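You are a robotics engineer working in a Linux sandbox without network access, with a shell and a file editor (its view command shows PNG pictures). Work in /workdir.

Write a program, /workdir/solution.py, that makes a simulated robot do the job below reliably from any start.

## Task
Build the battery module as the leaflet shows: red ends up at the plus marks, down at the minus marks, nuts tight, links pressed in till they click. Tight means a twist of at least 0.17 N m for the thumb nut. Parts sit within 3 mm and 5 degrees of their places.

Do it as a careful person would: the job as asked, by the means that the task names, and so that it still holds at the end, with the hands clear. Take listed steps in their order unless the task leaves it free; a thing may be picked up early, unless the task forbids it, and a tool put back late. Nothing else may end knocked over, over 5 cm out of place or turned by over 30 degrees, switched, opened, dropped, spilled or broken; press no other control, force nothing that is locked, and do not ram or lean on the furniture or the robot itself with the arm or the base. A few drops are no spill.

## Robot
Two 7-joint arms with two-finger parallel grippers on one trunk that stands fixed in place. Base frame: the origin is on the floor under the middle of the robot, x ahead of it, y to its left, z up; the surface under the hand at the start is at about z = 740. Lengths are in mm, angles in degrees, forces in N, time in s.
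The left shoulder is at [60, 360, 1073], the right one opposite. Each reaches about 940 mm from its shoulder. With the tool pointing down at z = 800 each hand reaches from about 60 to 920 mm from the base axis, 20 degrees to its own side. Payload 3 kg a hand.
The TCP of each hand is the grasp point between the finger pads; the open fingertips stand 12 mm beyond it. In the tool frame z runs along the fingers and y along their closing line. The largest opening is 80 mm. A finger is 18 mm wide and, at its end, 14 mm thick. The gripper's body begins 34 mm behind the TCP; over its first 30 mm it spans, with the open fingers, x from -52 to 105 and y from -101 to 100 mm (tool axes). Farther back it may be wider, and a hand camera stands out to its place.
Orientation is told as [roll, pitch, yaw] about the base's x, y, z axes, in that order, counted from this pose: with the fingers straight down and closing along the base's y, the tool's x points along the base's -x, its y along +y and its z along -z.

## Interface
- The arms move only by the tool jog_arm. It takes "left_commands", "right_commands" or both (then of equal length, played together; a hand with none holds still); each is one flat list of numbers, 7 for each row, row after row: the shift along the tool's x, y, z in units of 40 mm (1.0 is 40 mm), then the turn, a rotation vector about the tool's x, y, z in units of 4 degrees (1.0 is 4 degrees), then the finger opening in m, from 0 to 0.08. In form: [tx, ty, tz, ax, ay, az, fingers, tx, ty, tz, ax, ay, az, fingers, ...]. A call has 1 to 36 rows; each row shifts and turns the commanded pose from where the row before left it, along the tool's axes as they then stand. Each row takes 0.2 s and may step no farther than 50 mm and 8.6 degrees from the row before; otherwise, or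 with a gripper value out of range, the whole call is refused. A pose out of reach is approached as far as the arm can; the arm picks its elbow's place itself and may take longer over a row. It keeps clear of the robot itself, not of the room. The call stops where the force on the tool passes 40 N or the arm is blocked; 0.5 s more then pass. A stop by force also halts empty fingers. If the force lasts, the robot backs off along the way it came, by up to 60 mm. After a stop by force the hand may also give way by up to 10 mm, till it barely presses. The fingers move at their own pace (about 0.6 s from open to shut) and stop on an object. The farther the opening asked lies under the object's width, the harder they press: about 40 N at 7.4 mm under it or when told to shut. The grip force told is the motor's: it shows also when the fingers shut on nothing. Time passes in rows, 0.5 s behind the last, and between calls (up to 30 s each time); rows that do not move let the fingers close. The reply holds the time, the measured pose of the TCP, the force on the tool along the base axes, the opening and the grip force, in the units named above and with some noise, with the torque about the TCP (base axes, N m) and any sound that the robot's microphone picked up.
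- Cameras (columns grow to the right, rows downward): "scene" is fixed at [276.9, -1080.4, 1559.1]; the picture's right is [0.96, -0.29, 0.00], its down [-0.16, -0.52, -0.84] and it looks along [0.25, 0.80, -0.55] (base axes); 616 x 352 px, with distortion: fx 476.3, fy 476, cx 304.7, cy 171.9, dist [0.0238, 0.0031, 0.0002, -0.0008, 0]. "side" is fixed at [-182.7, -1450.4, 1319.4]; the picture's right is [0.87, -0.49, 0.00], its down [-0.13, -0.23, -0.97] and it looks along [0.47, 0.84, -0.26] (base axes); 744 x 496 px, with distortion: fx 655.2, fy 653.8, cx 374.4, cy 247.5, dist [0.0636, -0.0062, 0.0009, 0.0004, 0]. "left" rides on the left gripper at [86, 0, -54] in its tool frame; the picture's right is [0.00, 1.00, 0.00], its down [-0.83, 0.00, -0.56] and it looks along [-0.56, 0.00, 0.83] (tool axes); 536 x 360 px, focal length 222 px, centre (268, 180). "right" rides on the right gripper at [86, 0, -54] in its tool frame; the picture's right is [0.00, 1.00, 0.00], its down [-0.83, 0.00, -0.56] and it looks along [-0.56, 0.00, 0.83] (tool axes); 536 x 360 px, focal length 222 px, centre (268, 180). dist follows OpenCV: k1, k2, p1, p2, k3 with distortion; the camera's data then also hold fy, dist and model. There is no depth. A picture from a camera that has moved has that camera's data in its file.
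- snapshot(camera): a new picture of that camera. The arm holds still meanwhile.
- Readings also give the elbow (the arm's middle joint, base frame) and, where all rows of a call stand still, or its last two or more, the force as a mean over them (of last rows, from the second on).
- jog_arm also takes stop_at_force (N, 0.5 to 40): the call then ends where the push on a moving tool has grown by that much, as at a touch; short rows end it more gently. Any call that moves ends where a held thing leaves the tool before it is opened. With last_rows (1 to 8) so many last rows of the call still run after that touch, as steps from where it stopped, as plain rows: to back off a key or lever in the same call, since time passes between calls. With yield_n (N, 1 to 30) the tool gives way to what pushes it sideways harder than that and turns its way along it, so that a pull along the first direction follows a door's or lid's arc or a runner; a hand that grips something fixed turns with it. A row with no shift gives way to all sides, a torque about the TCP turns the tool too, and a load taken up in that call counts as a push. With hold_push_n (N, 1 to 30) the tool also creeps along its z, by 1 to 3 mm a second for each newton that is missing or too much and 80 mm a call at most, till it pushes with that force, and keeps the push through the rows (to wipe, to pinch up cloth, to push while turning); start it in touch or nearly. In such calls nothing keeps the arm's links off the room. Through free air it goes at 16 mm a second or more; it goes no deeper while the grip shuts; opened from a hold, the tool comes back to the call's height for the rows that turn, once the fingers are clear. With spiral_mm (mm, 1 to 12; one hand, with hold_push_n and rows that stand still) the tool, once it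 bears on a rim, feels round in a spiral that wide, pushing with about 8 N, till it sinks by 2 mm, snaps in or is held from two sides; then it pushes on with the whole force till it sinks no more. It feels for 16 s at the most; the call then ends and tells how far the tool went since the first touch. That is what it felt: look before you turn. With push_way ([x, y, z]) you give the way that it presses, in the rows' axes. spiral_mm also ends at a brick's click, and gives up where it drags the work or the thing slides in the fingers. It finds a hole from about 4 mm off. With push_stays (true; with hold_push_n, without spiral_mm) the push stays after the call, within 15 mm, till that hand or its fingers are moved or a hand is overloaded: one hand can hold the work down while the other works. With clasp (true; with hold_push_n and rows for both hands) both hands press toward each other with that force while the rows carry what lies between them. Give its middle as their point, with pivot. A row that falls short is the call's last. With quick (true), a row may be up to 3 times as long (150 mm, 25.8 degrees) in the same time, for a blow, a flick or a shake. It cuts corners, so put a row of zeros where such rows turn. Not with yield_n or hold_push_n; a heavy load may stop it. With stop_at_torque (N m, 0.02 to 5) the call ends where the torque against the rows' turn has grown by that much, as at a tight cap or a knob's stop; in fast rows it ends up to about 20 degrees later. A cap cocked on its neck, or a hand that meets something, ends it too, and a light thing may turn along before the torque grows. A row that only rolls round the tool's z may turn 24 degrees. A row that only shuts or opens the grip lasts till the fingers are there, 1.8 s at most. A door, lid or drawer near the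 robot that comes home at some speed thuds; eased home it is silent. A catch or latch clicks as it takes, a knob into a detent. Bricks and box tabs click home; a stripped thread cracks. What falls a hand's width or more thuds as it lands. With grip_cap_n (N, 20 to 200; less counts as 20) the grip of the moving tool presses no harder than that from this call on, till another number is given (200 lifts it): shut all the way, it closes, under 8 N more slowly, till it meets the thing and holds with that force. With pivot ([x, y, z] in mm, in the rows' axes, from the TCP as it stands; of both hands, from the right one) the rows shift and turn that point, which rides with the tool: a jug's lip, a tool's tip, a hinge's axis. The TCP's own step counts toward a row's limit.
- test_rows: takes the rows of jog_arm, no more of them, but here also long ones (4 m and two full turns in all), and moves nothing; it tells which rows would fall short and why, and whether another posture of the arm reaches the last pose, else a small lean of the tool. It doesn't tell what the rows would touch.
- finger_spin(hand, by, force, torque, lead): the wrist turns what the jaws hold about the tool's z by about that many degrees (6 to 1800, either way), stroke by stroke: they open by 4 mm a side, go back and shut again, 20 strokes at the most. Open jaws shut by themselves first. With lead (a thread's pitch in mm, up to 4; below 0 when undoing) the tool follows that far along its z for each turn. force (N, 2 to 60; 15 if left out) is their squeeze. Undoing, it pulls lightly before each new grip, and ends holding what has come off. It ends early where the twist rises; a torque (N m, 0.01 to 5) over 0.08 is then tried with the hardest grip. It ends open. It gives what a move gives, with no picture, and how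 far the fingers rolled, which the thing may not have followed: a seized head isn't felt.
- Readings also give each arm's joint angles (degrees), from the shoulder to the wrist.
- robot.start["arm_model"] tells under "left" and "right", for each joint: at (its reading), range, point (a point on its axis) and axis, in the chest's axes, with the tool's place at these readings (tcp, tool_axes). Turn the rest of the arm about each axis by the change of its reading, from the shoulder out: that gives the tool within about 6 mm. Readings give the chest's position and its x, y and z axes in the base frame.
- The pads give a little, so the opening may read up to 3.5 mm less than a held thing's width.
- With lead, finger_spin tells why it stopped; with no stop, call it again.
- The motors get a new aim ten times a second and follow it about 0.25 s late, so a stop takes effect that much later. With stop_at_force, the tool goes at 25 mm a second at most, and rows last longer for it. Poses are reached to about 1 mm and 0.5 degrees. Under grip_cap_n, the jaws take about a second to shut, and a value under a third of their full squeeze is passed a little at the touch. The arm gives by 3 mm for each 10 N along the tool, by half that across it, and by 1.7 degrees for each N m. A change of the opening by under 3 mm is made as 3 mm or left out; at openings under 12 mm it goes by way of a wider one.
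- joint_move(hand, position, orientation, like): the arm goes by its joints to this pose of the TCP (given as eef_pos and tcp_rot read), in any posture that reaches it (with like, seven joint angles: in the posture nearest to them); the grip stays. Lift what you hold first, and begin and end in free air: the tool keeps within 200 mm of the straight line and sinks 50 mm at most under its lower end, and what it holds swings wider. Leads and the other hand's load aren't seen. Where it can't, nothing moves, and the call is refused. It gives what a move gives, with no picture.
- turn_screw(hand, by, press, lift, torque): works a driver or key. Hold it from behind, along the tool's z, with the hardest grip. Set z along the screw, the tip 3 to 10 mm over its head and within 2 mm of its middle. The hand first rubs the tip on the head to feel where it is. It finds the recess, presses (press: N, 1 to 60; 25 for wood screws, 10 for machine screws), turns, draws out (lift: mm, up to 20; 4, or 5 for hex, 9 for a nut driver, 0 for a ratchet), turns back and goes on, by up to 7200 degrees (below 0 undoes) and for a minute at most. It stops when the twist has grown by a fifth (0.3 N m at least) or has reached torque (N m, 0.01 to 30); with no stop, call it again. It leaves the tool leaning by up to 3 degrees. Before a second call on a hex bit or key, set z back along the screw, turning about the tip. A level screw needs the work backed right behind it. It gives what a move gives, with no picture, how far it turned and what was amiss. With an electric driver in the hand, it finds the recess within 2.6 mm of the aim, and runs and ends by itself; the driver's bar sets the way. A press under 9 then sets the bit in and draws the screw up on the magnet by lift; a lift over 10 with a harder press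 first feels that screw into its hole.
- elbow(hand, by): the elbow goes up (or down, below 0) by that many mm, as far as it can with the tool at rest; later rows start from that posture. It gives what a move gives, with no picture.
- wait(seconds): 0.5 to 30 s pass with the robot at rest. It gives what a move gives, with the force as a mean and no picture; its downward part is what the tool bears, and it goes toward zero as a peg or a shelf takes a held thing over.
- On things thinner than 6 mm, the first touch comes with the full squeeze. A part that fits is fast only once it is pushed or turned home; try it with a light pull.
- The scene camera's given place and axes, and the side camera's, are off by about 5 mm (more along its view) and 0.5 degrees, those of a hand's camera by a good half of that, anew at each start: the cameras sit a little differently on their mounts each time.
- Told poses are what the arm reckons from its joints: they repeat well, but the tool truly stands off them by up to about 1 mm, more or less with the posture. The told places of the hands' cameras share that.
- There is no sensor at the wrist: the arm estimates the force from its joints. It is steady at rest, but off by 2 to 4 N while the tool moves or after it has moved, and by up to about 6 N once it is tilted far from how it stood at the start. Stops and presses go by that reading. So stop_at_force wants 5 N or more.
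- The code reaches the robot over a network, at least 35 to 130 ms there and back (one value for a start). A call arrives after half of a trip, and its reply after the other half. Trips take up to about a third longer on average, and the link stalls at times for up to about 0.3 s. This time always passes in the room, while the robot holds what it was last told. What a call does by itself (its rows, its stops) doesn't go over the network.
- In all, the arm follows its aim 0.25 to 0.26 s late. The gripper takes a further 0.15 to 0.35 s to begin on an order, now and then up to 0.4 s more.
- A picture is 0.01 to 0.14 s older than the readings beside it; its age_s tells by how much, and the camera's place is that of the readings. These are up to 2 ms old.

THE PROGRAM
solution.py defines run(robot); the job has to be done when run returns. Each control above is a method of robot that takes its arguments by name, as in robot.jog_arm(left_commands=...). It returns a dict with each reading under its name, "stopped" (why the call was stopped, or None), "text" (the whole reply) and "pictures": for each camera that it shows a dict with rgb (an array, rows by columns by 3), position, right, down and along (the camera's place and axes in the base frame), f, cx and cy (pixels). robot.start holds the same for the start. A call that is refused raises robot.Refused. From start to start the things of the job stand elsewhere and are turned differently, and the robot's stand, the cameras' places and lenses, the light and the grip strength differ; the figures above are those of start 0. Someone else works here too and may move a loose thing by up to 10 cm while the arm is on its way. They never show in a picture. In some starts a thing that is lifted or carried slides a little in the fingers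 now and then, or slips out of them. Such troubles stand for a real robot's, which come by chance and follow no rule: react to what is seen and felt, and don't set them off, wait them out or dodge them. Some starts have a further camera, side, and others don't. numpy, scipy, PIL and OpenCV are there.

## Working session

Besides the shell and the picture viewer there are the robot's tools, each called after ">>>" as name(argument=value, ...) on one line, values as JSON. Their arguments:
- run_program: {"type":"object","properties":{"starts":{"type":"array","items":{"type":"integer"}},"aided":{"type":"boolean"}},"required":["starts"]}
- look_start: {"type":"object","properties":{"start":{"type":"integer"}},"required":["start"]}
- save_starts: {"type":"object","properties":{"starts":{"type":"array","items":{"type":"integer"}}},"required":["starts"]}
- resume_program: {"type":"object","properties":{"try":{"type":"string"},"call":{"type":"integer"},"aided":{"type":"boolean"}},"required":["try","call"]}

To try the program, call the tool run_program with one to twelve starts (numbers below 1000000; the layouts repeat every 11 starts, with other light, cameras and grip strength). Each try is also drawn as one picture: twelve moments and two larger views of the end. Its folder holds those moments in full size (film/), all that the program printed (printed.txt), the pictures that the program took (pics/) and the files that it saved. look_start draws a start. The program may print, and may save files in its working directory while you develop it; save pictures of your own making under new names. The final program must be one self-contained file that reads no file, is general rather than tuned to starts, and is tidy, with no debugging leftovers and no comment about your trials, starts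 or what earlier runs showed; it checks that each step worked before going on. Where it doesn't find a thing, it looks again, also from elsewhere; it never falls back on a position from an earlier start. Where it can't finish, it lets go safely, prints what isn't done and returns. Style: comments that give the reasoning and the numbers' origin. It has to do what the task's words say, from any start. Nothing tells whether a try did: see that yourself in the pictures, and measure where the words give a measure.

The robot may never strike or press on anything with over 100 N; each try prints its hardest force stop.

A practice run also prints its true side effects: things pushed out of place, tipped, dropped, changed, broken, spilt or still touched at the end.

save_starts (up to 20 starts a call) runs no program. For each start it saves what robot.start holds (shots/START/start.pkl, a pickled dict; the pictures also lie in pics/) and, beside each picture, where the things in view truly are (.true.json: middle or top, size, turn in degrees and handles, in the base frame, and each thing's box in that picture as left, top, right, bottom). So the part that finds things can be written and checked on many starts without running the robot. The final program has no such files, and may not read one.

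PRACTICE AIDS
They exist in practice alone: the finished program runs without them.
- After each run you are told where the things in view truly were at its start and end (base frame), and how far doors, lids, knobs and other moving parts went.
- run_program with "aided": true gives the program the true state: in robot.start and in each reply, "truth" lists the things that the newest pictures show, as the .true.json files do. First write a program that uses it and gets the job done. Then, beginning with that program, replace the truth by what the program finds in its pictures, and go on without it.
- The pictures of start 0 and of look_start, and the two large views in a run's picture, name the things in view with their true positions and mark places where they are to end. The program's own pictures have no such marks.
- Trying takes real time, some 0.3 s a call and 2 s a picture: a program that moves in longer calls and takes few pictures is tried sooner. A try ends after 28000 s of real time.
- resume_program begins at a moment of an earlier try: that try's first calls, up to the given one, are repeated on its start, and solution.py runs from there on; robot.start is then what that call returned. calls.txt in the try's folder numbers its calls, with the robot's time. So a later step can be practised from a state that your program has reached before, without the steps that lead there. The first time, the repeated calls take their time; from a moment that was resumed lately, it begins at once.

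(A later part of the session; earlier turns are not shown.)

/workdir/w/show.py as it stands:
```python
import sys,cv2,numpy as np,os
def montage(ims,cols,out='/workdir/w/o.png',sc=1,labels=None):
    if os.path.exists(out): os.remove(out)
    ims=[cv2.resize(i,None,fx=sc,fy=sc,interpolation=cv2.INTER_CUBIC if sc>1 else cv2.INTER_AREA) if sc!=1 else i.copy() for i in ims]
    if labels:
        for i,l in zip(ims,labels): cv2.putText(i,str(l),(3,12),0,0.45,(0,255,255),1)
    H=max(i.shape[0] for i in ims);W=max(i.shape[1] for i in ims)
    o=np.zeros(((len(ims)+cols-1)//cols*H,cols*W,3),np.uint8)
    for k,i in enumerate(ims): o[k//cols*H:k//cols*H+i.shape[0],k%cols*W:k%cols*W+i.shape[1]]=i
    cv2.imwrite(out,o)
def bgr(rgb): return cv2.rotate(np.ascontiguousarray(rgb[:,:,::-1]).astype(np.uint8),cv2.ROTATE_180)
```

View /workdir/runs/029_start67/film.png

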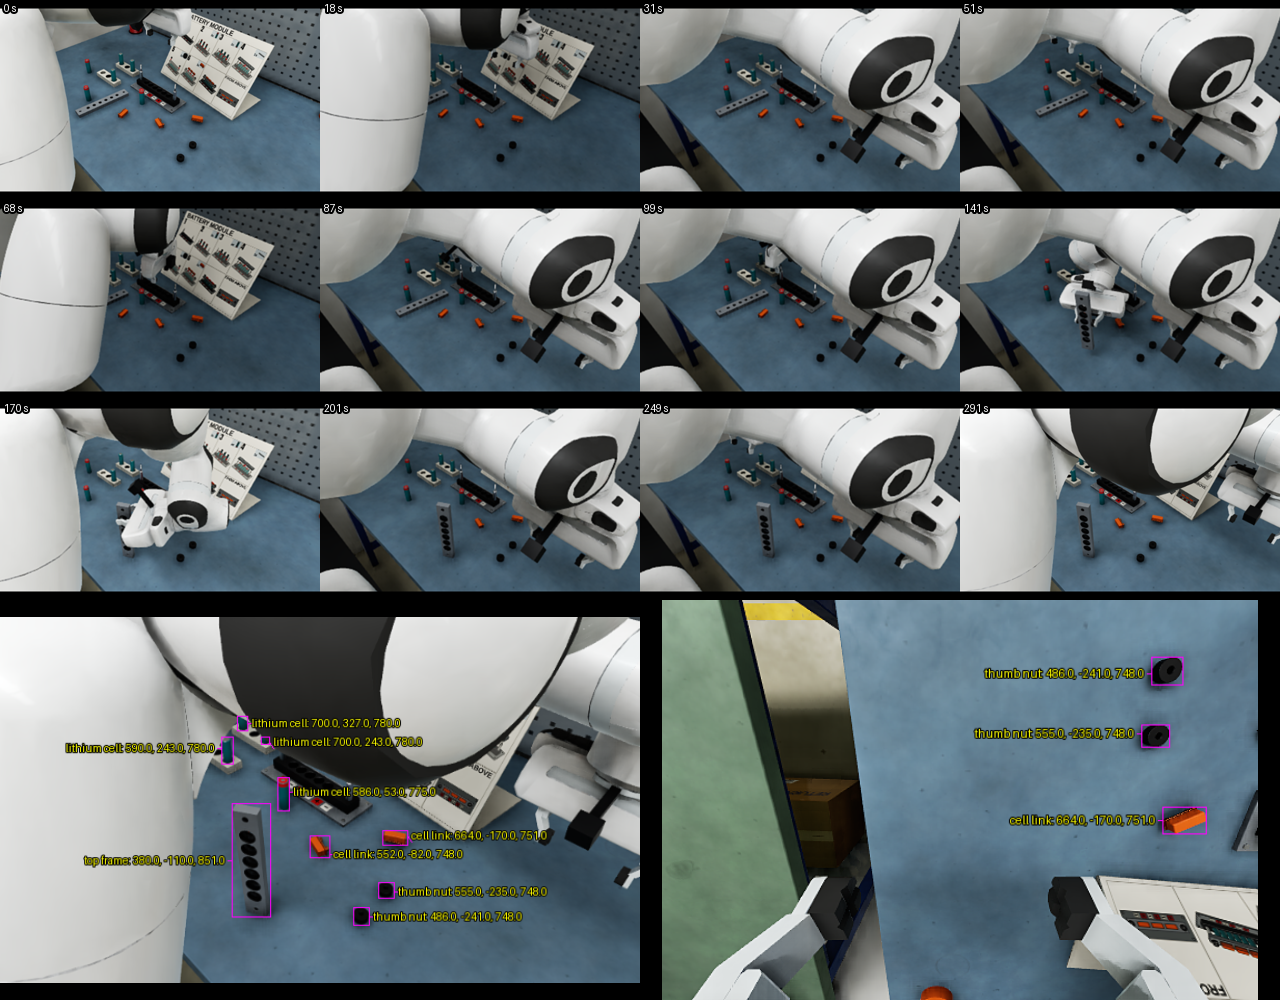

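```bash
cd /workdir; cat src/a_head.py src/b_shapes.py
```

```text
"""Build the battery module of the leaflet: cells, top frame, thumb nuts, links.

The hand cameras are calibrated on the finger pads and the holder's marks, and then find
every thing by fitting its measured shape to their pictures. Each part is looked at again just
before it is taken, in the fingers, and in its seat. One that does not lie ready for its seat
(on its side, or too far out) is first set down upright on free table. After any trouble, such
as a part that slips out, the hands withdraw and look at everything anew.

Lengths are in mm, angles in degrees; a pose is a 4 x 4 matrix in the base frame.
"""
import itertools
import re

import cv2
import numpy as np
from scipy.ndimage import map_coordinates
from scipy.spatial import cKDTree
from scipy.spatial.transform import Rotation

TABLE = 740.0  # the height of the bench top
EX, EY, EZ = np.eye(3)
DOWN = np.diag([-1.0, 1.0, -1.0])  # the tool's axes at roll = pitch = yaw = 0


class Trouble(Exception):
    """A step went wrong in a way that a fresh look and another try may mend."""


# ---------------------------------------------------------------- geometry

def first(pair):
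    return pair[0]


def both(half):
    return -half, half


def turn(degrees):
    """Rotation matrix (or matrices) for a rotation vector given in degrees."""
    return Rotation.from_rotvec(np.radians(degrees)).as_matrix()


def rotvec(matrix):
    """The inverse of turn."""
    return np.degrees(Rotation.from_matrix(matrix).as_rotvec())


def pose(place=(0, 0, 0), axes=np.eye(3)):
    """One pose, or a stack of them."""
    place, axes = np.asarray(place, float), np.asarray(axes, float)
    out = np.zeros(np.broadcast_shapes(place.shape[:-1], axes.shape[:-2]) + (4, 4))
    out[..., :3, :3], out[..., :3, 3], out[..., 3, 3] = axes, place, 1
    return out


def carry(frame, points):
    """Points given in a frame (or in each of a stack of frames), seen from outside it."""
    return points @ np.swapaxes(frame[..., :3, :3], -1, -2) + frame[..., None, :3, 3]


def nudged(frame, change):
    """The pose shifted by change[:3] and turned about its own origin by change[3:]."""
    change = np.asarray(change, float)
    return pose(frame[..., :3, 3] + change[..., :3], turn(change[..., 3:]) @ frame[..., :3, :3])


def raised(frame, by):
    return pose(frame[..., :3, 3] + np.multiply.outer(by, EZ), frame[..., :3, :3])


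def size(vector):
    return np.linalg.norm(vector, axis=-1)


def unit(vector):
    return vector / size(vector)[..., None]


def offset(a, b):
    """The shift and the turn from pose b to pose a. In its size a degree counts as a millimetre."""
    return np.r_[a[:3, 3] - b[:3, 3], rotvec(a[:3, :3] @ b[:3, :3].T)]


def angle(a, b):
    return np.degrees(np.arctan2(size(np.cross(a, b)), np.sum(a * b, -1)))


def swing(a, b):
    """Rotation vector of the shortest turn that takes direction a to direction b."""
    axis = np.cross(a, b)
    length = size(axis)[..., None]
    return np.where(length > 1e-9, axis / np.maximum(length, 1e-9), EX) * angle(a, b)[..., None]


def lattice(box, spacing):
    """Points that fill a box (a range for each axis), its corners among them."""
    lines = [np.linspace(low, high, int(np.ceil((high - low) / spacing)) + 1) for low, high in box]
    return np.array(list(itertools.product(*lines)))


def tool_axes(yaw=0.0, pitch=0.0):
    """The axes of a tool that points down, but for a pitch about its closing line."""
    return turn(np.multiply.outer(yaw, EZ)) @ turn(np.multiply.outer(pitch, EY)) @ DOWN


# ---------------------------------------------------------------- shapes
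# All sizes were measured in close pictures of the hand cameras.

class Prism:
    """A convex outline in x and y, drawn out along z, in one colour class.
    With `facing` it is a flat print (a mark, a hole's mouth) seen from +z or -z only."""

    def __init__(self, outline, z, colour=None, facing=0):
        self.outline, self.z = np.array(outline, float), z
        self.colour, self.facing = colour, facing
        self.corners = np.array([[*point, height] for height in z for point in self.outline])
        self.sides = np.roll(self.outline, -1, 0) - self.outline
        outward = unit(np.c_[self.sides[:, 1], -self.sides[:, 0], 0 * self.sides[:, 0]])
        self.normals = np.vstack([outward, EZ, -EZ])
        self.levels = np.r_[np.sum(outward[:, :2] * self.outline, 1), z[1], -z[0]]

    def outside(self, points):
        """How far each point lies outside (below 0: inside)."""
        return (points @ self.normals.T - self.levels).max(-1)

    def skin(self, spacing):
        """Points spread over the surface, each with its normal (rows of six)."""
        def spread(low, high, least=1):
            count = max(least, round((high - low) / spacing))
            return low + (np.arange(count) + 0.5) * (high - low) / count

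        rows = []
        if not self.facing:
            ends = np.cumsum(size(self.sides))
            for way in spread(0, ends[-1], 6):
                i = np.searchsorted(ends, way)
                point = self.outline[i] + self.sides[i] * (1 - (ends[i] - way) / size(self.sides[i]))
                rows += [[*point, z, *self.normals[i]] for z in spread(*self.z)]
        low, high = self.outline.min(0), self.outline.max(0)
        for x, y in itertools.product(spread(low[0], high[0], 2), spread(low[1], high[1], 2)):
            if self.outside(np.array([x, y, np.mean(self.z)])) <= 0:
                rows += [[x, y, self.z[way > 0], 0, 0, way] for way in (-1, 1) if way != -self.facing]
        return np.array(rows)


def block(x, y, z, colour=None, facing=0):
    return Prism([(x[0], y[0]), (x[1], y[0]), (x[1], y[1]), (x[0], y[1])], z, colour, facing)


def rod(x, radius, z, colour=None, facing=0):
    around = np.radians(np.arange(0, 360, 15))
    return Prism(np.c_[x + radius * np.cos(around), radius * np.sin(around)], z, colour, facing)


def at(z):
    """The z range of a flat print."""
    return z - 0.06, z + 0.06


class Shape:
    """A kind of thing: its prisms, the colour to look for first, and the ways it can rest
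    on the table (axes, the height of its origin, and a malus for how rare that is)."""

    def __init__(self, name, prisms, seed=None, rests=(), spacing=8):
        self.name, self.prisms, self.seed, self.rests = name, prisms, seed, rests
        self.solids = [prism for prism in prisms if not prism.facing]
        self.corners = np.vstack([prism.corners for prism in self.solids])
        probes, colours = [], []
        for prism in prisms:
            skin = prism.skin(spacing)
            for other in prisms:
                if other is not prism:
                    skin = skin[other.outside(skin[:, :3] + 0.03 * skin[:, 3:]) > 0]
            if prism.colour:
                probes += list(skin)
                colours += [prism.colour] * len(skin)
        self.probes, self.colours = np.array(probes), np.array(colours)  # where pictures are tested
        self.anchors = self.probes[np.isin(self.colours, (seed, "mark", "warm")), :3]  # those in the seed colour
        self.area = np.prod(np.sort(np.ptp(self.corners, axis=0))[1:])  # of its largest side
        self.lever = size(self.corners).max()
        self.cloud = np.vstack([np.r_[prism.corners, prism.skin(8)[:, :3]]
                                for prism in self.solids if prism.colour != "table"])


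class Thing:
    """A shape at a pose. Its cloud of surface points is what the hands must keep clear of."""

    def __init__(self, shape, frame):
        self.shape, self.pose = shape, frame

    @property
    def place(self):
        return self.pose[:3, 3]

    def cloud(self):
        return carry(self.pose, self.shape.cloud)


UPRIGHT, ON_SIDE, ON_END, INVERTED = np.eye(3), turn(90 * EX), turn(90 * EY), turn(180 * EX)
SLOTS = 26.0 * np.arange(-2.5, 3)  # pockets and frame holes, along the holder
STUDS = both(98.0)

# The cell's z points to its red end.
CELL = Shape("cell", [
    rod(0, 10.4, (-34.2, 22.5), "teal"), rod(0, 10.8, (22.5, 33), "red"),
    rod(0, 9.5, (-35, -34.2)), rod(0, 10.5, (33, 35)),
    rod(0, 9.05, at(35), "red", 1), rod(0, 8.45, at(-35), "pale", -1),
], "teal", [(UPRIGHT, 35, 0), (INVERTED, 40, 0), (INVERTED, 35, 0.02), (ON_SIDE, 10.5, 0.02)], spacing=10)
# The frame's underside has wide recesses for the cells; its top has narrow holes for the links.
FRAME = Shape("top frame", [
    block(both(111), both(18), both(7.3)),
    *(block(both(111), both(18), at(7.28 * way), "pale", way) for way in both(1)),
    *(rod(x, 6.35, at(7.3), "hole", 1) for x in SLOTS),
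    *(rod(x, 10.9, at(-7.3), "hole", -1) for x in SLOTS),
    *(rod(x, 4.7, at(7.3 * way), "hole", way) for x in STUDS for way in both(1)),
], "pale", [(UPRIGHT, 7.3, 0), (INVERTED, 7.3, 0.02), (ON_SIDE, 18, 0.06), (ON_END, 111, 0.06)], spacing=13)
NUT = Shape("thumb nut", [rod(0, 12.15, (-2.8, 8.3), "dark"), rod(0, 6.6, (-8.3, -2.8), "dark")],
            "dark", [(UPRIGHT, 8.3, 0), (ON_SIDE, 12.15, 0.05), (INVERTED, 8.3, 0.05)], spacing=6)
# On its side a link lies on the edges of its plate and its handle, 3 degrees past level.
LINK = Shape("link", [
    block(both(19.7), both(6.6), (-3, 10.5), "warm"), block(both(21.7), both(8.2), (-5.7, -3), "warm"),
    *(rod(x, 4.5, (-11.5, -5.7), "warm") for x in both(13)),
], "orange", [(turn(93 * EX), 7.6, 0), (UPRIGHT, 11.5, 0.02), (INVERTED, 10.5, 0.05)], spacing=6)
RACK = Shape("rack", [
    block(both(65), both(20), (0, 24), "pale"), *(rod(x, 12.5, at(24), None, 1) for x in (-42, 0, 42)),
], "pale", [(UPRIGHT, 0, 0)], spacing=14)
# The leaflet (421 x 301, leaning back by 30 degrees) has z along its lower edge and y up.
# The strip of table before it tells it from a larger sheet farther off.
LEAFLET = Shape("leaflet", [
    Prism([(0, 3), (4, 1), (154, 262), (150, 264)], both(210.5), "pale"),
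    block((4, 190), (0, 2), both(210.5), "pale"), block((-30, -4), (-0.1, 0), both(210.5), "table"),
], "pale", [(ON_SIDE, 0, 0)], spacing=45)
# The holder is bolted 400 mm behind the table's front edge and 730 mm or more from the wall on the left.
WALL = np.array([[x, 730, z] for x in range(-400, 400, 25) for z in range(0, 500, 25)])
PARTS = {CELL: 6, FRAME: 1, NUT: 2, LINK: 3}


def holder_shape(colours=("mark",) * 6):
    """The holder, x along the row of pockets, with its marks on the +y side."""
    return Shape("holder", [
        block(both(124), both(44.5), (0, 8), "pale"), block(both(111), both(18), (8, 31), "dark"),
        *(block((x - 10, x + 10), (22, 40), at(8.3), colour, 1) for x, colour in zip(SLOTS, colours)),
        *(rod(x, 7, (31, 73.5)) for x in STUDS), *(rod(x, 3, (73.5, 107.5)) for x in STUDS),
    ], "red", [(UPRIGHT, 0, 0)], spacing=20)


def hand_boxes(opening):
    """Fingers (tip, middle, root), palm, camera and wrist as boxes in the tool frame."""
    gap = opening / 2
    fingers = [(both(9.5), (gap, gap + 13), (-5, 12)), (both(9.5), (gap + 5, gap + 19), (-14, -5)),
               (both(10.5), (gap + 7, gap + 25), (-34, -14))]
    fingers += [(x, (-y[1], -y[0]), z) for x, y, z in fingers]
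    body = [(both(27), both(101), (-50, -34)), (both(32), both(102), (-100, -50)),
            ((-53, 30), both(24), (-100, -46)), ((30, 97), both(24), (-110, -46)),
            ((97, 106), both(24), (-110, -55)), (both(38), both(98), (-155, -100)),
            (both(46), both(46), (-290, -100))]
    return np.array(fingers + body, float)
```

```bash
cd /workdir; cat w/m.py; for s in 60 68; do grep -v " go \|elbow\|cand\|found" runs/029_start$s/log.txt | cut -c1-190 | head -12; done; python w/m.py 029_start67 2 - 0.7 14 15
```

```text
import sys,glob; sys.path.insert(0,'/workdir/w')
from show import *
# m.py run cols crop(x0,y0,x1,y1 or -) scale n1 n2 ...
run,cols,crop,sc=sys.argv[1:5]; ims=[];lab=[]
for n in sys.argv[5:]:
    r=run
    if ':' in n: r,n=n.split(':')
    f=glob.glob(f'/workdir/runs/{r}/v{int(n):03d}_*.jpg')[0]; im=cv2.imread(f)
    if im.shape[1]<600: im=cv2.resize(im,None,fx=2,fy=2)
    if crop!='-': x0,y0,x1,y1=map(int,crop.split(',')); im=im[y0:y1,x0:x1]
    ims.append(im); lab.append(f.split('/')[-1][:-4])
montage(ims,int(cols),sc=float(sc),labels=lab)
   6.0     TEXT joint_move 
  28.6     TEXT joint_move 
  76.6     TEXT joint_move 
  94.6 calib right [ 1.73 -1.47 -3.84 -0.19 -0.13  0.15] [-0.46 -0.02  0.36] [ 0.02 -0.67  0.01] [769.61  49.45 740.  ]
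  94.6 calib left [-1.68  0.82 -1.07 -0.28 -0.16 -0.31] [ 0.46  0.02 -0.22] [-0.98 -0.32  0.15] [769.61  49.45 740.  ]
  94.6   move left top frame pick [606.7  10.8 756. ] lean 15 yaw -47 open 52.0 -> table [527.3  53.9 851. ] lean 75 yaw 30
 122.2   close#13 top frame q 0.96 [606.6  11.5 747.3] tilt 0.1 yaw -47.1 moved [-0.1  0.7  0.2]
 134.6   load#14 top frame share 0.96 shift(tool) [ 0.02 -0.05 -0.29] turn [-0.05  0.07 -0.12]
 153.3     TEXT joint_move 
 153.3   move right top frame pick [519.6  49.5 877. ] lean 75 yaw -60 open 30.6 -> table [532.6  26.9 758. ] lean 15 yaw 120
 163.1     MISS right joints allow a turn about the tool's z of: [70.0, -260.0] [8.0, 27.6, 18.0, 108.7, 69.4, 77.7, 46.6]
 166.0   close#15 top frame q 0.15 [509.3  73.4 851.2] tilt 89.8 yaw -46.4 moved [-10.3  24.    0.2]
   4.2     TEXT joint_move 
  27.7     TEXT joint_move 
  60.4     TEXT joint_move 
  86.1     TEXT joint_move 
  92.5     MISS left joints allow a turn about the tool's z of: [260.0, -120.0] [11.9, 37.1, 12.6, 93.7, -10.0, 50.0, 28.6]
  94.1     MISS left joints allow a turn about the tool's z of: [260.0, -120.0] [11.9, 37.0, 12.6, 93.8, -10.0, 49.9, 28.6]
 105.0 calib right [ 3.34 -2.17 -5.47  0.15  0.21  0.21] [-0.58  0.1  -0.31] [-0.1  -0.65  0.  ] [719.88  50.07 740.  ]
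 105.0 calib left [ 1.08  0.18 -2.48  0.18  0.22 -0.29] [ 0.58 -0.1   0.58] [-0.74 -0.27 -0.02] [719.88  50.07 740.  ]
 105.0   move left top frame pick [476.   91.6 756. ] lean 15 yaw -168 open 52.0 -> table [438.8  50.1 851. ] lean 75 yaw -0
 132.9   close#13 top frame q 0.95 [475.6  91.6 747.7] tilt 0.2 yaw 11.9 moved [-0.3 -0.   0.5]
 147.2   load#14 top frame share 0.73 shift(tool) [-0.86  0.02  0.15] turn [-0.03  0.4  -0.07]
 155.0   move left top frame pick [429.9  50.1 877. ] lean 75 yaw -90 open 30.6 -> table [455.9  10.1 758. ] lean 15 yaw -180
```

View /workdir/w/o.png

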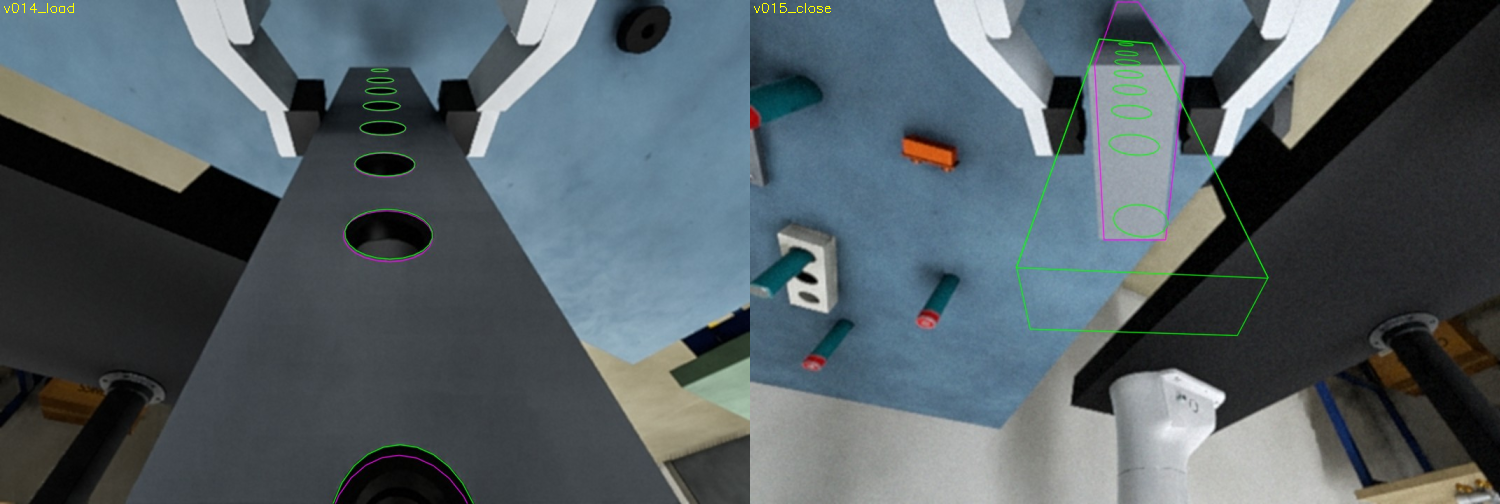

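```bash
cd /workdir; cat runs/029_start61/printed.txt | head -30; grep -v " go \|elbow\|cand\|joint_move" runs/029_start61/log.txt | cut -c1-190 | head -75
```

```text
no staging move
cell 1: no sure grasp is found for the top frame
cell 3: the cell was let go for the test
cell 5: the cell slipped out of the fingers
top frame: no top frame can be taken
top frame: no top frame can be taken
top frame: no top frame can be taken
top frame: no top frame can be taken
top frame: no top frame can be taken
top frame: no top frame can be taken
top frame: no top frame can be taken
top frame: no top frame can be taken
top frame: no top frame can be taken
top frame: no top frame can be taken
Giving up: ten tries have failed. Not done: top frame, right thumb nut, left thumb nut, link 1-2, link 3-4, link 5-6
  86.2     MISS left joints allow a turn about the tool's z of: [270.0, -100.0] [21.6, 43.4, 17.3, 84.3, -14.5, 54.9, 43.3]
  87.9     MISS left joints allow a turn about the tool's z of: [270.0, -100.0] [21.6, 43.3, 17.3, 84.4, -14.5, 54.8, 43.3]
  99.8 calib right [-1.46 -0.74 -1.07  0.15 -0.17 -0.04] [-0.17  0.59  0.47] [-0.45 -0.13 -0.08] [669.38 -99.77 740.  ]
  99.8 calib left [ 0.32  1.87  0.95 -0.28  0.16 -0.06] [ 0.17 -0.59  0.43] [-0.66  0.89 -0.16] [669.38 -99.77 740.  ]
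  99.8   found holder [669.4 -99.8 740. ] tilt 0.0 yaw 90.0
  99.8   found leaflet [ 807.2 -154.7  739.8] tilt 90.0 yaw -3.1
  99.8   found rack [698.8 135.1 739.9] tilt 0.2 yaw -89.9
  99.8   found rack [589.3 135.6 739.8] tilt 0.4 yaw -89.9
  99.8   found top frame [ 755.3 -191.9  747.3] tilt 0.4 yaw 93.5
  99.8   found cell [800.1  97.  774.9] tilt 0.2 yaw 49.9
  99.8   found cell [552.3  41.4 774.9] tilt 0.2 yaw 4.7
  99.8   found cell [699.3  93.1 779.9] tilt 179.8 yaw -86.3
  99.8   found cell [ 495.  -120.8  775. ] tilt 0.3 yaw -125.4
  99.8   found cell [699.2 177.  779.7] tilt 179.8 yaw 171.2
  99.8   found cell [589.4  92.9 779.9] tilt 179.6 yaw -97.4
  99.8   found link [ 608.4 -255.2  747.6] tilt 92.7 yaw -61.9
  99.8   found link [ 468.1 -194.7  747.7] tilt 92.3 yaw 158.9
  99.8   found link [ 666.4 -319.7  747.9] tilt 92.2 yaw 166.1
  99.8   found thumb nut [ 588.2 -375.5  748.3] tilt 0.0 yaw -84.0
  99.8   found thumb nut [ 446.2 -261.   748.3] tilt 0.4 yaw -26.7
 172.1   found holder [669.4 -99.8 740. ] tilt 0.0 yaw 90.0
 172.1   found leaflet [ 807.2 -154.7  739.8] tilt 90.0 yaw -3.1
 172.1   found rack [589.4 135.2 740. ] tilt 0.2 yaw 90.0
 172.1   found rack [698.7 134.7 739.7] tilt 0.3 yaw -89.9
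 172.1   found top frame [ 755.1 -192.   747.3] tilt 0.2 yaw -86.4
 172.1   found cell [800.1  96.8 775. ] tilt 0.2 yaw 89.4
 172.1   found cell [552.2  41.4 775. ] tilt 0.1 yaw 111.5
 172.1   found cell [589.1  93.  780. ] tilt 179.8 yaw -96.7
 172.1   found cell [ 494.9 -120.6  775.1] tilt 0.1 yaw 86.6
 172.1   found cell [699.2 176.9 780.1] tilt 179.8 yaw -152.0
 172.1   found cell [699.4  93.1 780. ] tilt 179.9 yaw 87.1
 172.1   found link [ 468.2 -195.   747.8] tilt 93.5 yaw 159.4
 172.1   found link [ 666.2 -319.8  747.6] tilt 93.1 yaw 166.2
 172.1   found link [ 607.8 -255.3  747.7] tilt 93.3 yaw -61.6
 172.1   found thumb nut [ 588.2 -375.4  748.3] tilt 0.4 yaw -44.2
 172.1   found thumb nut [ 446.3 -260.9  748.3] tilt 0.6 yaw 62.8
 172.1 MARK call 104
 207.4   move right top frame pick [ 755.1 -238.   766.7] lean 0 yaw 0 open 80 -> table [ 762.6 -357.8  766.7] lean 0 yaw 0
 215.1   close#21 top frame q 0.91 [ 766.4 -148.7  747.5] tilt 0.3 yaw 93.2 moved [11.3 43.3  0.2]
 215.1 TROUBLE no sure grasp is found for the top frame
 294.8   found holder [669.4 -99.8 740. ] tilt 0.0 yaw 90.0
 294.8   found leaflet [ 807.2 -154.7  739.8] tilt 90.0 yaw -3.1
 294.8   found rack [589.3 135.2 739.8] tilt 0.3 yaw 90.1
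 294.8   found rack [698.7 135.1 740. ] tilt 0.1 yaw -89.9
 294.8   found top frame [ 767.  -148.5  747.6] tilt 0.3 yaw -86.6
 294.8   found cell [800.2  96.9 775.2] tilt 0.3 yaw -7.4
 294.8   found cell [552.4  41.3 775.2] tilt 0.3 yaw 141.0
 294.8   found cell [699.2 177.1 779.9] tilt 179.9 yaw -152.5
 294.8   found cell [589.2  92.8 780.1] tilt 179.7 yaw -88.8
 294.8   found cell [ 495.2 -120.7  774.9] tilt 0.1 yaw 84.0
 294.8   found cell [699.3  93.1 780. ] tilt 179.9 yaw -71.8
 294.8   found link [ 468.4 -195.   747.8] tilt 93.2 yaw 159.4
 294.8   found link [ 666.1 -320.1  747.8] tilt 93.2 yaw 166.2
 294.8   found link [ 607.9 -255.2  747.5] tilt 92.9 yaw -61.8
 294.8   found thumb nut [ 588.3 -375.8  748.3] tilt 0.4 yaw -106.3
 294.8   found thumb nut [ 446.5 -261.2  748.3] tilt 0.5 yaw 95.3
 294.8 MARK call 150
 294.8   move left cell pick [800.2  96.9 804.2] lean 15 yaw -165 open 37.0 -> SEAT [669.3 -34.8 818. ] lean 15 yaw -120
 331.9   close#30 cell q 0.76 [801.   97.2 775. ] tilt 0.0 yaw -6.7 moved [ 0.8  0.3 -0.2]
 344.4   load#31 cell share 0.87 shift(tool) [-0.36 -0.11 -0.01] turn [ 0.16 -0.8   0.05]
 350.2   fit_in cell 1 left 0.2 [0.94 0.32] 
 350.2 MARK call 166
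 352.2     MISS left joints allow a turn about the tool's z of: [150.0, -220.0] [31.4, 51.3, 5.9, 78.6, -24.3, 54.1, -70.0]
 354.3   check#32 cell q 0.70 [669.4 -34.8 789. ] tilt 0.5 yaw 90.0 moved [ 0.1 -0.  -0. ]
 354.3 MARK call 170
 354.3   move left cell pick [552.4  41.3 804.2] lean 3 yaw -120 open 37.0 -> SEAT [669.4 -86.8 818. ] lean 3 yaw -60
 389.5   close#33 cell q 0.78 [552.8  42.2 775. ] tilt 0.0 yaw 141.3 moved [ 0.3  0.9 -0.2]
 396.3 DROPPED cell [589. -50. 831.] left joints allow a turn about the tool's z of: [170.0, -210.0]
 448.8   found holder [669.4 -99.8 740. ] tilt 0.0 yaw 90.0
 448.8   found leaflet [ 807.2 -154.7  739.8] tilt 90.0 yaw -3.1
 448.8   found rack [589.4 135.1 740.1] tilt 0.3 yaw -89.9
 448.8   found rack [698.9 135.  739.9] tilt 0.2 yaw 90.0
 448.8   found cell [669.3 -34.8 789. ] tilt 0.0 yaw 90.0
 448.8   found top frame [ 767.3 -148.2  747.2] tilt 0.3 yaw 93.4
 448.8   found cell [589.5  93.3 779.9] tilt 179.6 yaw 165.8
```

```bash
cd /workdir; cat runs/029_start72/printed.txt | head -30; grep -v " go \|elbow\|cand\|joint_move\|found" runs/029_start72/log.txt | cut -c1-190 | head -40; grep -n -B3 "TROUBLE" runs/029_start72/log.txt | cut -c1-250 | head -30
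```

```text
cell 1: the right arm did not get through: stopped in row 4 (right hand): the force on the tool changed by as much as was asked; the commanded pose now lies on the row's line, as far along as the tool got
cell 1: the right arm did not get through: stopped in row 5 (right hand): the force on the tool changed by as much as was asked; the commanded pose now lies on the row's line, as far along as the tool got
cell 5: the cell was let go for the test
right thumb nut: the thumb nut was let go for the test
link 5-6: the link was let go for the test
The battery module is built.
  99.3 calib right [-2.92 -0.78 -0.54  0.25  0.01  0.11] [-0.12  0.28  0.41] [-0.17  0.34  0.24] [ 670.37 -100.2   740.  ]
  99.3 calib left [-1.01 -1.34  0.58 -0.16  0.13 -0.01] [ 0.12 -0.28  0.17] [ 0.46 -0.17 -0.  ] [ 670.37 -100.2   740.  ]
  99.3 MARK call 68
 136.5   move right top frame pick [ 756.3 -238.6  767. ] lean 0 yaw 0 open 80 -> table [ 763.7 -358.4  767. ] lean 0 yaw 0
 143.7   close#13 top frame q 0.93 [ 756.  -192.5  747.5] tilt 0.3 yaw 93.5 moved [-0.2  0.1  0. ]
 150.7     TEXT jog_arm right joints allow a turn about the tool's z of: [130.0, -240.0]
 151.8     TEXT jog_arm right joints allow a turn about the tool's z of: [130.0, -240.0] | stops so far: 1, the hardest at 40 N | stopped in row 3 (right hand): the force on the tool passed 
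 152.7 MARK call 82
 152.7   move right top frame pick [ 757.5 -245.   767.1] lean 0 yaw 0 open 80 -> table [ 762.5 -324.9  767.1] lean 0 yaw 0
 185.9   close#14 top frame q 0.93 [ 757.  -194.4  747.5] tilt 0.3 yaw 93.6 moved [-0.5  4.6  0. ]
 192.8     TEXT jog_arm right joints allow a turn about the tool's z of: [130.0, -240.0] | stops so far: 1, the hardest at 40 N
 196.4     TEXT jog_arm right joints allow a turn about the tool's z of: [140.0, -240.0] | stops so far: 1, the hardest at 40 N
 197.2     MISS right joints allow a turn about the tool's z of: [140.0, -240.0] | stops so far: 1, the hardest at 40 N [-1.4, 47.0, 5.0, 88.5, -5.3, 44.5, 5.7]
 198.8     MISS right joints allow a turn about the tool's z of: [140.0, -240.0] | stops so far: 1, the hardest at 40 N [-1.4, 47.0, 5.0, 88.3, -5.2, 44.8, 5.6]
 199.6 MARK call 95
 199.6   move right top frame pick [ 769.9 -377.3  762. ] lean 36 yaw 94 open 46.0 -> table [ 420.4 -560.2  761.8] lean 36 yaw 90
 208.8   close#15 top frame q 0.89 [ 763.5 -278.8  747.2] tilt 0.2 yaw 93.6 moved [-0.1 -1.3 -0.4]
 213.3 TROUBLE the right arm did not get through: stopped in row 4 (right hand): the force on the tool changed by as much as was asked; the commanded pose now lies on the row's line, as far 
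 224.8     MISS right joints allow a turn about the tool's z of: [180.0, -250.0] | stops so far: 1, the hardest at 40 N [-2.1, -35.0, -8.8, 154.8, -6.2, 60.4, -6.3]
 226.4     MISS right joints allow a turn about the tool's z of: [180.0, -250.0] | stops so far: 1, the hardest at 40 N [-2.1, -34.9, -8.8, 154.6, -6.2, 60.6, -6.3]
 266.9 MARK call 143
 266.9   move right top frame pick [ 770.4 -378.1  756.9] lean 51 yaw -86 open 46.0 -> table [ 370.4 -546.8  757. ] lean 51 yaw -120
 293.6   close#24 top frame q 0.91 [ 763.6 -277.9  747.3] tilt 0.2 yaw -86.4 moved [-0.7  0.3  0.1]
 293.6   move right top frame pick [ 769.8 -377.7  757.8] lean 54 yaw -86 open 46.0 -> table [ 370.4 -546.8  757.8] lean 54 yaw -120
 300.4   close#25 top frame q 0.91 [ 763.5 -278.   747.4] tilt 0.2 yaw -86.4 moved [-0.1 -0.1  0.1]
 305.3 TROUBLE the right arm did not get through: stopped in row 5 (right hand): the force on the tool changed by as much as was asked; the commanded pose now lies on the row's line, as far 
 314.0     MISS right joints allow a turn about the tool's z of: [120.0, -210.0] | stops so far: 1, the hardest at 40 N [-10.9, -10.1, 0.7, 139.7, 9.8, 53.1, -3.5]
 317.2     MISS right joints allow a turn about the tool's z of: [180.0, -250.0] | stops so far: 1, the hardest at 40 N [-11.8, -34.5, 0.3, 154.6, -0.1, 60.2, -11.6]
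 318.8     MISS right joints allow a turn about the tool's z of: [180.0, -250.0] | stops so far: 1, the hardest at 40 N [-11.8, -34.3, 0.4, 154.4, 0.0, 60.3, -11.5]
 360.2 MARK call 197
 360.2   move right top frame pick [ 770.  -378.2  757.4] lean 48 yaw -87 open 46.0 -> table [ 520.4 -460.2  757.1] lean 48 yaw 0
 385.1   close#34 top frame q 0.91 [ 763.7 -278.2  747.5] tilt 0.1 yaw -86.4 moved [-0.3  0.1 -0.2]
 385.1   move right top frame pick [ 769.9 -378.   757.1] lean 51 yaw -86 open 46.0 -> table [ 507.  -510.2  756.9] lean 51 yaw -30
 392.4   close#35 top frame q 0.91 [ 763.5 -278.1  747.4] tilt 0.2 yaw -86.4 moved [-0.2  0.1 -0.1]
 392.4   move right top frame pick [ 769.7 -377.9  758. ] lean 54 yaw -86 open 46.0 -> table [ 420.4 -560.2  757.8] lean 54 yaw -90
 398.9   close#36 top frame q 0.88 [ 763.6 -278.1  747.5] tilt 0.1 yaw -86.4 moved [0.1 0.  0.1]
 411.4   load#37 top frame share 0.99 shift(tool) [ 0.85 -0.16  1.03] turn [ 0.05 -0.16 -0.05]
 419.0 MARK call 224
 425.4   move left cell pick [801.2  96.6 803.9] lean 15 yaw -165 open 37.0 -> SEAT [670.3 -35.2 818. ] lean 15 yaw -120
 432.4   close#38 cell q 0.76 [802.   96.7 775. ] tilt 0.0 yaw -61.7 moved [0.8 0.1 0.1]
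159- 210.1     go r [ 769.8 -378.8  807.1] [  0. -36.  94.] miss [-0.  -0.2  0.5 -0.2  0.1  0.2] w 46.1 F [ 1.  1. -0.] j [2, 58, -107]   
160- 211.7     go r [ 769.6 -378.9  781.6] [  0. -36.  94.] miss [-0.2 -0.3 -0.  -0.1  0.1  0.2] w 46.1 F [ 2.  1. -1.] j [1, 56, -108] {'stop_at_force': 10}  
161- 213.3     go r [ 769.8 -379.1  769.4] [ -1. -36.  94.] miss [-0.  -0.5  7.8  0.4 -0.5 -0.4] w 46.1 F [ 1. -1.  2.] j [2, 55, -109] {'stop_at_force': 10} stopped in row 4 (right hand): the force on the tool changed by as muc 
162: 213.3 TROUBLE the right arm did not get through: stopped in row 4 (right hand): the force on the tool changed by as much as was asked; the commanded pose now lies on the row's line, as far along as the tool got
--
250- 301.8     go r [ 769.6 -377.9  803.2] [ -0.  54. -86.] miss [-0.1 -0.   0.3  0.1  0.1  0.1] w 46.1 F [ 2.  0. -2.] j [47, 78, 51]   
251- 303.4     go r [ 769.9 -377.8  778.2] [  0.  54. -87.] miss [ 0.2  0.1  0.3  0.   0.  -0.4] w 46.1 F [ 2.  1. -1.] j [47, 76, 50] {'stop_at_force': 10}  
252- 305.3     go r [ 770.2 -378.6  762.8] [  1.  54. -86.] miss [ 0.5 -0.7  4.9  0.2 -0.6 -0.4] w 46.1 F [ 1. -0. -1.] j [47, 76, 49] {'stop_at_force': 10} stopped in row 5 (right hand): the force on the tool changed by as muc 
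253: 305.3 TROUBLE the right arm did not get through: stopped in row 5 (right hand): the force on the tool changed by as much as was asked; the commanded pose now lies on the row's line, as far along as the tool got
--
435- 501.8     TEXT elbow right hand out of reach, approached as far as the arm can: row 1 | stops so far: 1, the hardest at 40 N
436- 501.8     elbow right [10.9, 22.3, 15.6, 136.8, -15.5, 22.5, -50.6] [246.0, -302.1, 1335.1] [ 0.2 -0.1 -0.   0.  -0.   0.2]
437- 501.8 DROPPED cell [ 627. -132.  849.] right joints allow a turn about the tool's z of: [220.0, -170.0] | stops so far: 1, the hardest at 40 N
438: 501.8 TROUBLE the cell was let go for the test
--
691- 792.3     TEXT elbow right hand out of reach, approached as far as the arm can: row 1 | stops so far: 1, the hardest at 40 N
692- 792.3     elbow right [10.3, 32.6, -10.1, 128.3, 16.4, 20.3, -103.6] [297.0, -331.1, 1294.8] [ 0.4 -0.2 -0.   0.1 -0.  -0. ]
693- 792.3 DROPPED thumb nut [ 670. -199.  878.] right joints allow a turn about the tool's z of: [230.0, -160.0] | heard: thud | stops so far: 1, the hardest at 40 N
694: 792.3 TROUBLE the thumb nut was let go for the test
--
1018-1465.3     TEXT elbow right hand out of reach, approached as far as the arm can: row 1 | stops so far: 1, the hardest at 40 N
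1019-1465.3     elbow right [-19.1, 39.3, 14.5, 116.7, 55.2, 22.4, -119.1] [313.9, -426.1, 1267.2] [ 0.1 -0.1 -0.1 -0.1  0.2 -0. ]
1020-1465.3 DROPPED link [ 658. -377.  800.] right joints allow a turn about the tool's z of: [190.0, -210.0] | stops so far: 1, the hardest at 40 N
1021:1465.3 TROUBLE the link was let go for the test
```

```bash
cd /workdir; sed -n 128,165p runs/029_start72/log.txt | cut -c1-260; python w/m.py 029_start72 2 - 0.7 13 14 15 25
```

```text
 150.7     TEXT jog_arm right joints allow a turn about the tool's z of: [130.0, -240.0]
 150.7     go r [ 756.7 -238.2  767.9] [-0. -0.  0.] miss [ 0.1 -0.8 -0.1  0.  -0.1 -0.1] w 79.9 F [-0.  1.  9.] j [-6, 42, 13] {'hold_push_n': 8, 'push_way': [2.117582368135751e-22, 0.0017453283658983088, 0.9999984769132877]}  
 151.8     TEXT jog_arm right joints allow a turn about the tool's z of: [130.0, -240.0] | stops so far: 1, the hardest at 40 N | stopped in row 3 (right hand): the force on the tool passed its limit at 40 N (the readings are from after the stop); the commande
 151.8     go r [ 758.2 -244.7  768.1] [-0.  0.  0.] miss [ -6.1 113.4   0.2  -0.1   0.1  -0. ] w 79.9 F [ 1. -0.  2.] j [-6, 43, 13] {'hold_push_n': 8, 'push_way': [0.0017453283658983088, 0.0017453257076118663, 0.9999969538288952]} stopped in row 3 (right han
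 152.7     go r [ 757.5 -244.1  813. ] [-0.  0.  0.] miss [-0.7  0.6 -0.1  0.   0.   0. ] w 79.9 F [3. 0. 0.] j [-6, 46, 13]   
 152.7 MARK call 82
 152.7   move right top frame pick [ 757.5 -245.   767.1] lean 0 yaw 0 open 80 -> table [ 762.5 -324.9  767.1] lean 0 yaw 0
 183.7     TEXT elbow right hand out of reach, approached as far as the arm can: row 1 | stops so far: 1, the hardest at 40 N
 183.7     elbow right [4.8, 47.1, 5.6, 87.3, -6.0, 45.9, 12.8] [346.1, -327.9, 1228.0] [-0.4  0.3 -0.4  0.   0.   0. ]
 184.5     go r [ 757.5 -244.   814.9] [-0.  0.  0.] miss [-0.4  0.4 -0.6  0.   0.   0. ] w 79.9 F [2. 0. 0.] j [-6, 46, 13]   
 185.9     go r [ 758.  -245.3  812.7] [-0.  0.  0.] miss [ 0.5 -0.3  0.6 -0.2  0.   0. ] w 79.9 F [ 1.  0. -0.] j [-6, 46, 13]   
 185.9   close#14 top frame q 0.93 [ 757.  -194.4  747.5] tilt 0.3 yaw 93.6 moved [-0.5  4.6  0. ]
 187.3     go r [ 757.  -240.4  811.6] [0. 0. 0.] miss [-0.  -0.  -0.5  0.2  0.  -0. ] w 79.9 F [ 2.  0. -2.] j [-6, 46, 13]   
 189.4     go r [ 757.4 -239.8  775.4] [ 0. -0.  0.] miss [ 0.4  0.6  0.3  0.2 -0.1  0.1] w 79.9 F [ 2. -0. -0.] j [-6, 43, 13] {'stop_at_force': 10}  
 191.4     go r [ 757.6 -240.4  767.9] [0. 0. 0.] miss [ 0.6 -0.   3.8 -0.   0.  -0. ] w 79.9 F [2. 1. 0.] j [-6, 42, 13] {'stop_at_force': 6} stopped in row 6 (right hand): the force on the tool changed by as muc 
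 192.8     TEXT jog_arm right joints allow a turn about the tool's z of: [130.0, -240.0] | stops so far: 1, the hardest at 40 N
 192.8     go r [ 757.8 -240.7  767.9] [-0. -0.  0.] miss [ 0.2 -0.3  0.  -0.1 -0.1 -0. ] w 79.9 F [-0. -0.  8.] j [-6, 42, 13] {'hold_push_n': 8, 'push_way': [-0.0, -0.0, 1.0]}  
 196.4     TEXT jog_arm right joints allow a turn about the tool's z of: [140.0, -240.0] | stops so far: 1, the hardest at 40 N
 196.4     go r [ 764.4 -323.8  768.1] [-0. -0.  0.] miss [ 1.2  1.4  0.2  0.  -0.1  0.1] w 79.9 F [0. 2. 9.] j [-6, 42, 6] {'hold_push_n': 8, 'push_way': [0.0017453283658983088, 0.0017453257076118663, 0.9999969538288952]}  
 197.2     MISS right joints allow a turn about the tool's z of: [140.0, -240.0] | stops so far: 1, the hardest at 40 N [-1.4, 47.0, 5.0, 88.5, -5.3, 44.5, 5.7]
 197.2     go r [ 762.9 -325.5  806.7] [-0. -0.  0.] miss [-1.5 -1.7 -6.4  0.  -0.   0. ] w 79.9 F [ 2.  0. -2.] j [-5, 44, 6]   
 198.8     MISS right joints allow a turn about the tool's z of: [140.0, -240.0] | stops so far: 1, the hardest at 40 N [-1.4, 47.0, 5.0, 88.3, -5.2, 44.8, 5.6]
 198.8     go r [ 763.1 -325.7  807.4] [ 0. -0.  0.] miss [-1.3 -1.9 -5.7  0.1  0.1  0. ] w 79.9 F [ 1.  0. -1.] j [-5, 45, 6]   
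 199.6     go r [ 763.9 -323.3  812.4] [0. 0. 0.] miss [-0.5  0.5 -0.7  0.1  0.2  0. ] w 79.9 F [ 1.  1. -1.] j [-5, 45, 6]   
 199.6 MARK call 95
 199.6   move right top frame pick [ 769.9 -377.3  762. ] lean 36 yaw 94 open 46.0 -> table [ 420.4 -560.2  761.8] lean 36 yaw 90
 203.0     TEXT elbow right hand out of reach, approached as far as the arm can: row 1 | stops so far: 1, the hardest at 40 N
 203.0     elbow right [-1.2, 46.6, 5.0, 88.2, -5.2, 45.4, 5.8] [346.1, -359.0, 1230.0] [-0.1  0.2  0.6  0.   0.   0. ]
 204.0     go r [ 764.4 -327.5  812.8] [ 3. -0.  7.] miss [-0.2  0.2  0.5 -0.  -0.  -0.2] w 79.9 F [ 1. -0. -1.] j [-4, 45, -3]   
 208.8     go r [ 769.8 -377.4  806.9] [  0. -36.  94.] miss [-0.1 -0.1 -0.1 -0.1  0.1  0.2] w 46.1 F [ 1.  1. -0.] j [2, 58, -107]   
 208.8   close#15 top frame q 0.89 [ 763.5 -278.8  747.2] tilt 0.2 yaw 93.6 moved [-0.1 -1.3 -0.4]
 210.1     go r [ 769.8 -378.8  807.1] [  0. -36.  94.] miss [-0.  -0.2  0.5 -0.2  0.1  0.2] w 46.1 F [ 1.  1. -0.] j [2, 58, -107]   
 211.7     go r [ 769.6 -378.9  781.6] [  0. -36.  94.] miss [-0.2 -0.3 -0.  -0.1  0.1  0.2] w 46.1 F [ 2.  1. -1.] j [1, 56, -108] {'stop_at_force': 10}  
 213.3     go r [ 769.8 -379.1  769.4] [ -1. -36.  94.] miss [-0.  -0.5  7.8  0.4 -0.5 -0.4] w 46.1 F [ 1. -1.  2.] j [2, 55, -109] {'stop_at_force': 10} stopped in row 4 (right hand): the force on the tool changed by as muc 
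 213.3 TROUBLE the right arm did not get through: stopped in row 4 (right hand): the force on the tool changed by as much as was asked; the commanded pose now lies on the row's line, as far along as the tool got
 214.8     TEXT elbow right hand out of reach, approached as far as the arm can: row 1 | stops so far: 1, the hardest at 40 N
 214.8     elbow right [-14.7, 59.3, 7.9, 73.9, 32.8, 60.9, -123.6] [366.1, -428.0, 1164.0] [ 0.1  0.2 -0.2 -0.2  0.4  0.4]
 224.8     MISS right joints allow a turn about the tool's z of: [180.0, -250.0] | stops so far: 1, the hardest at 40 N [-2.1, -35.0, -8.8, 154.8, -6.2, 60.4, -6.3]
```

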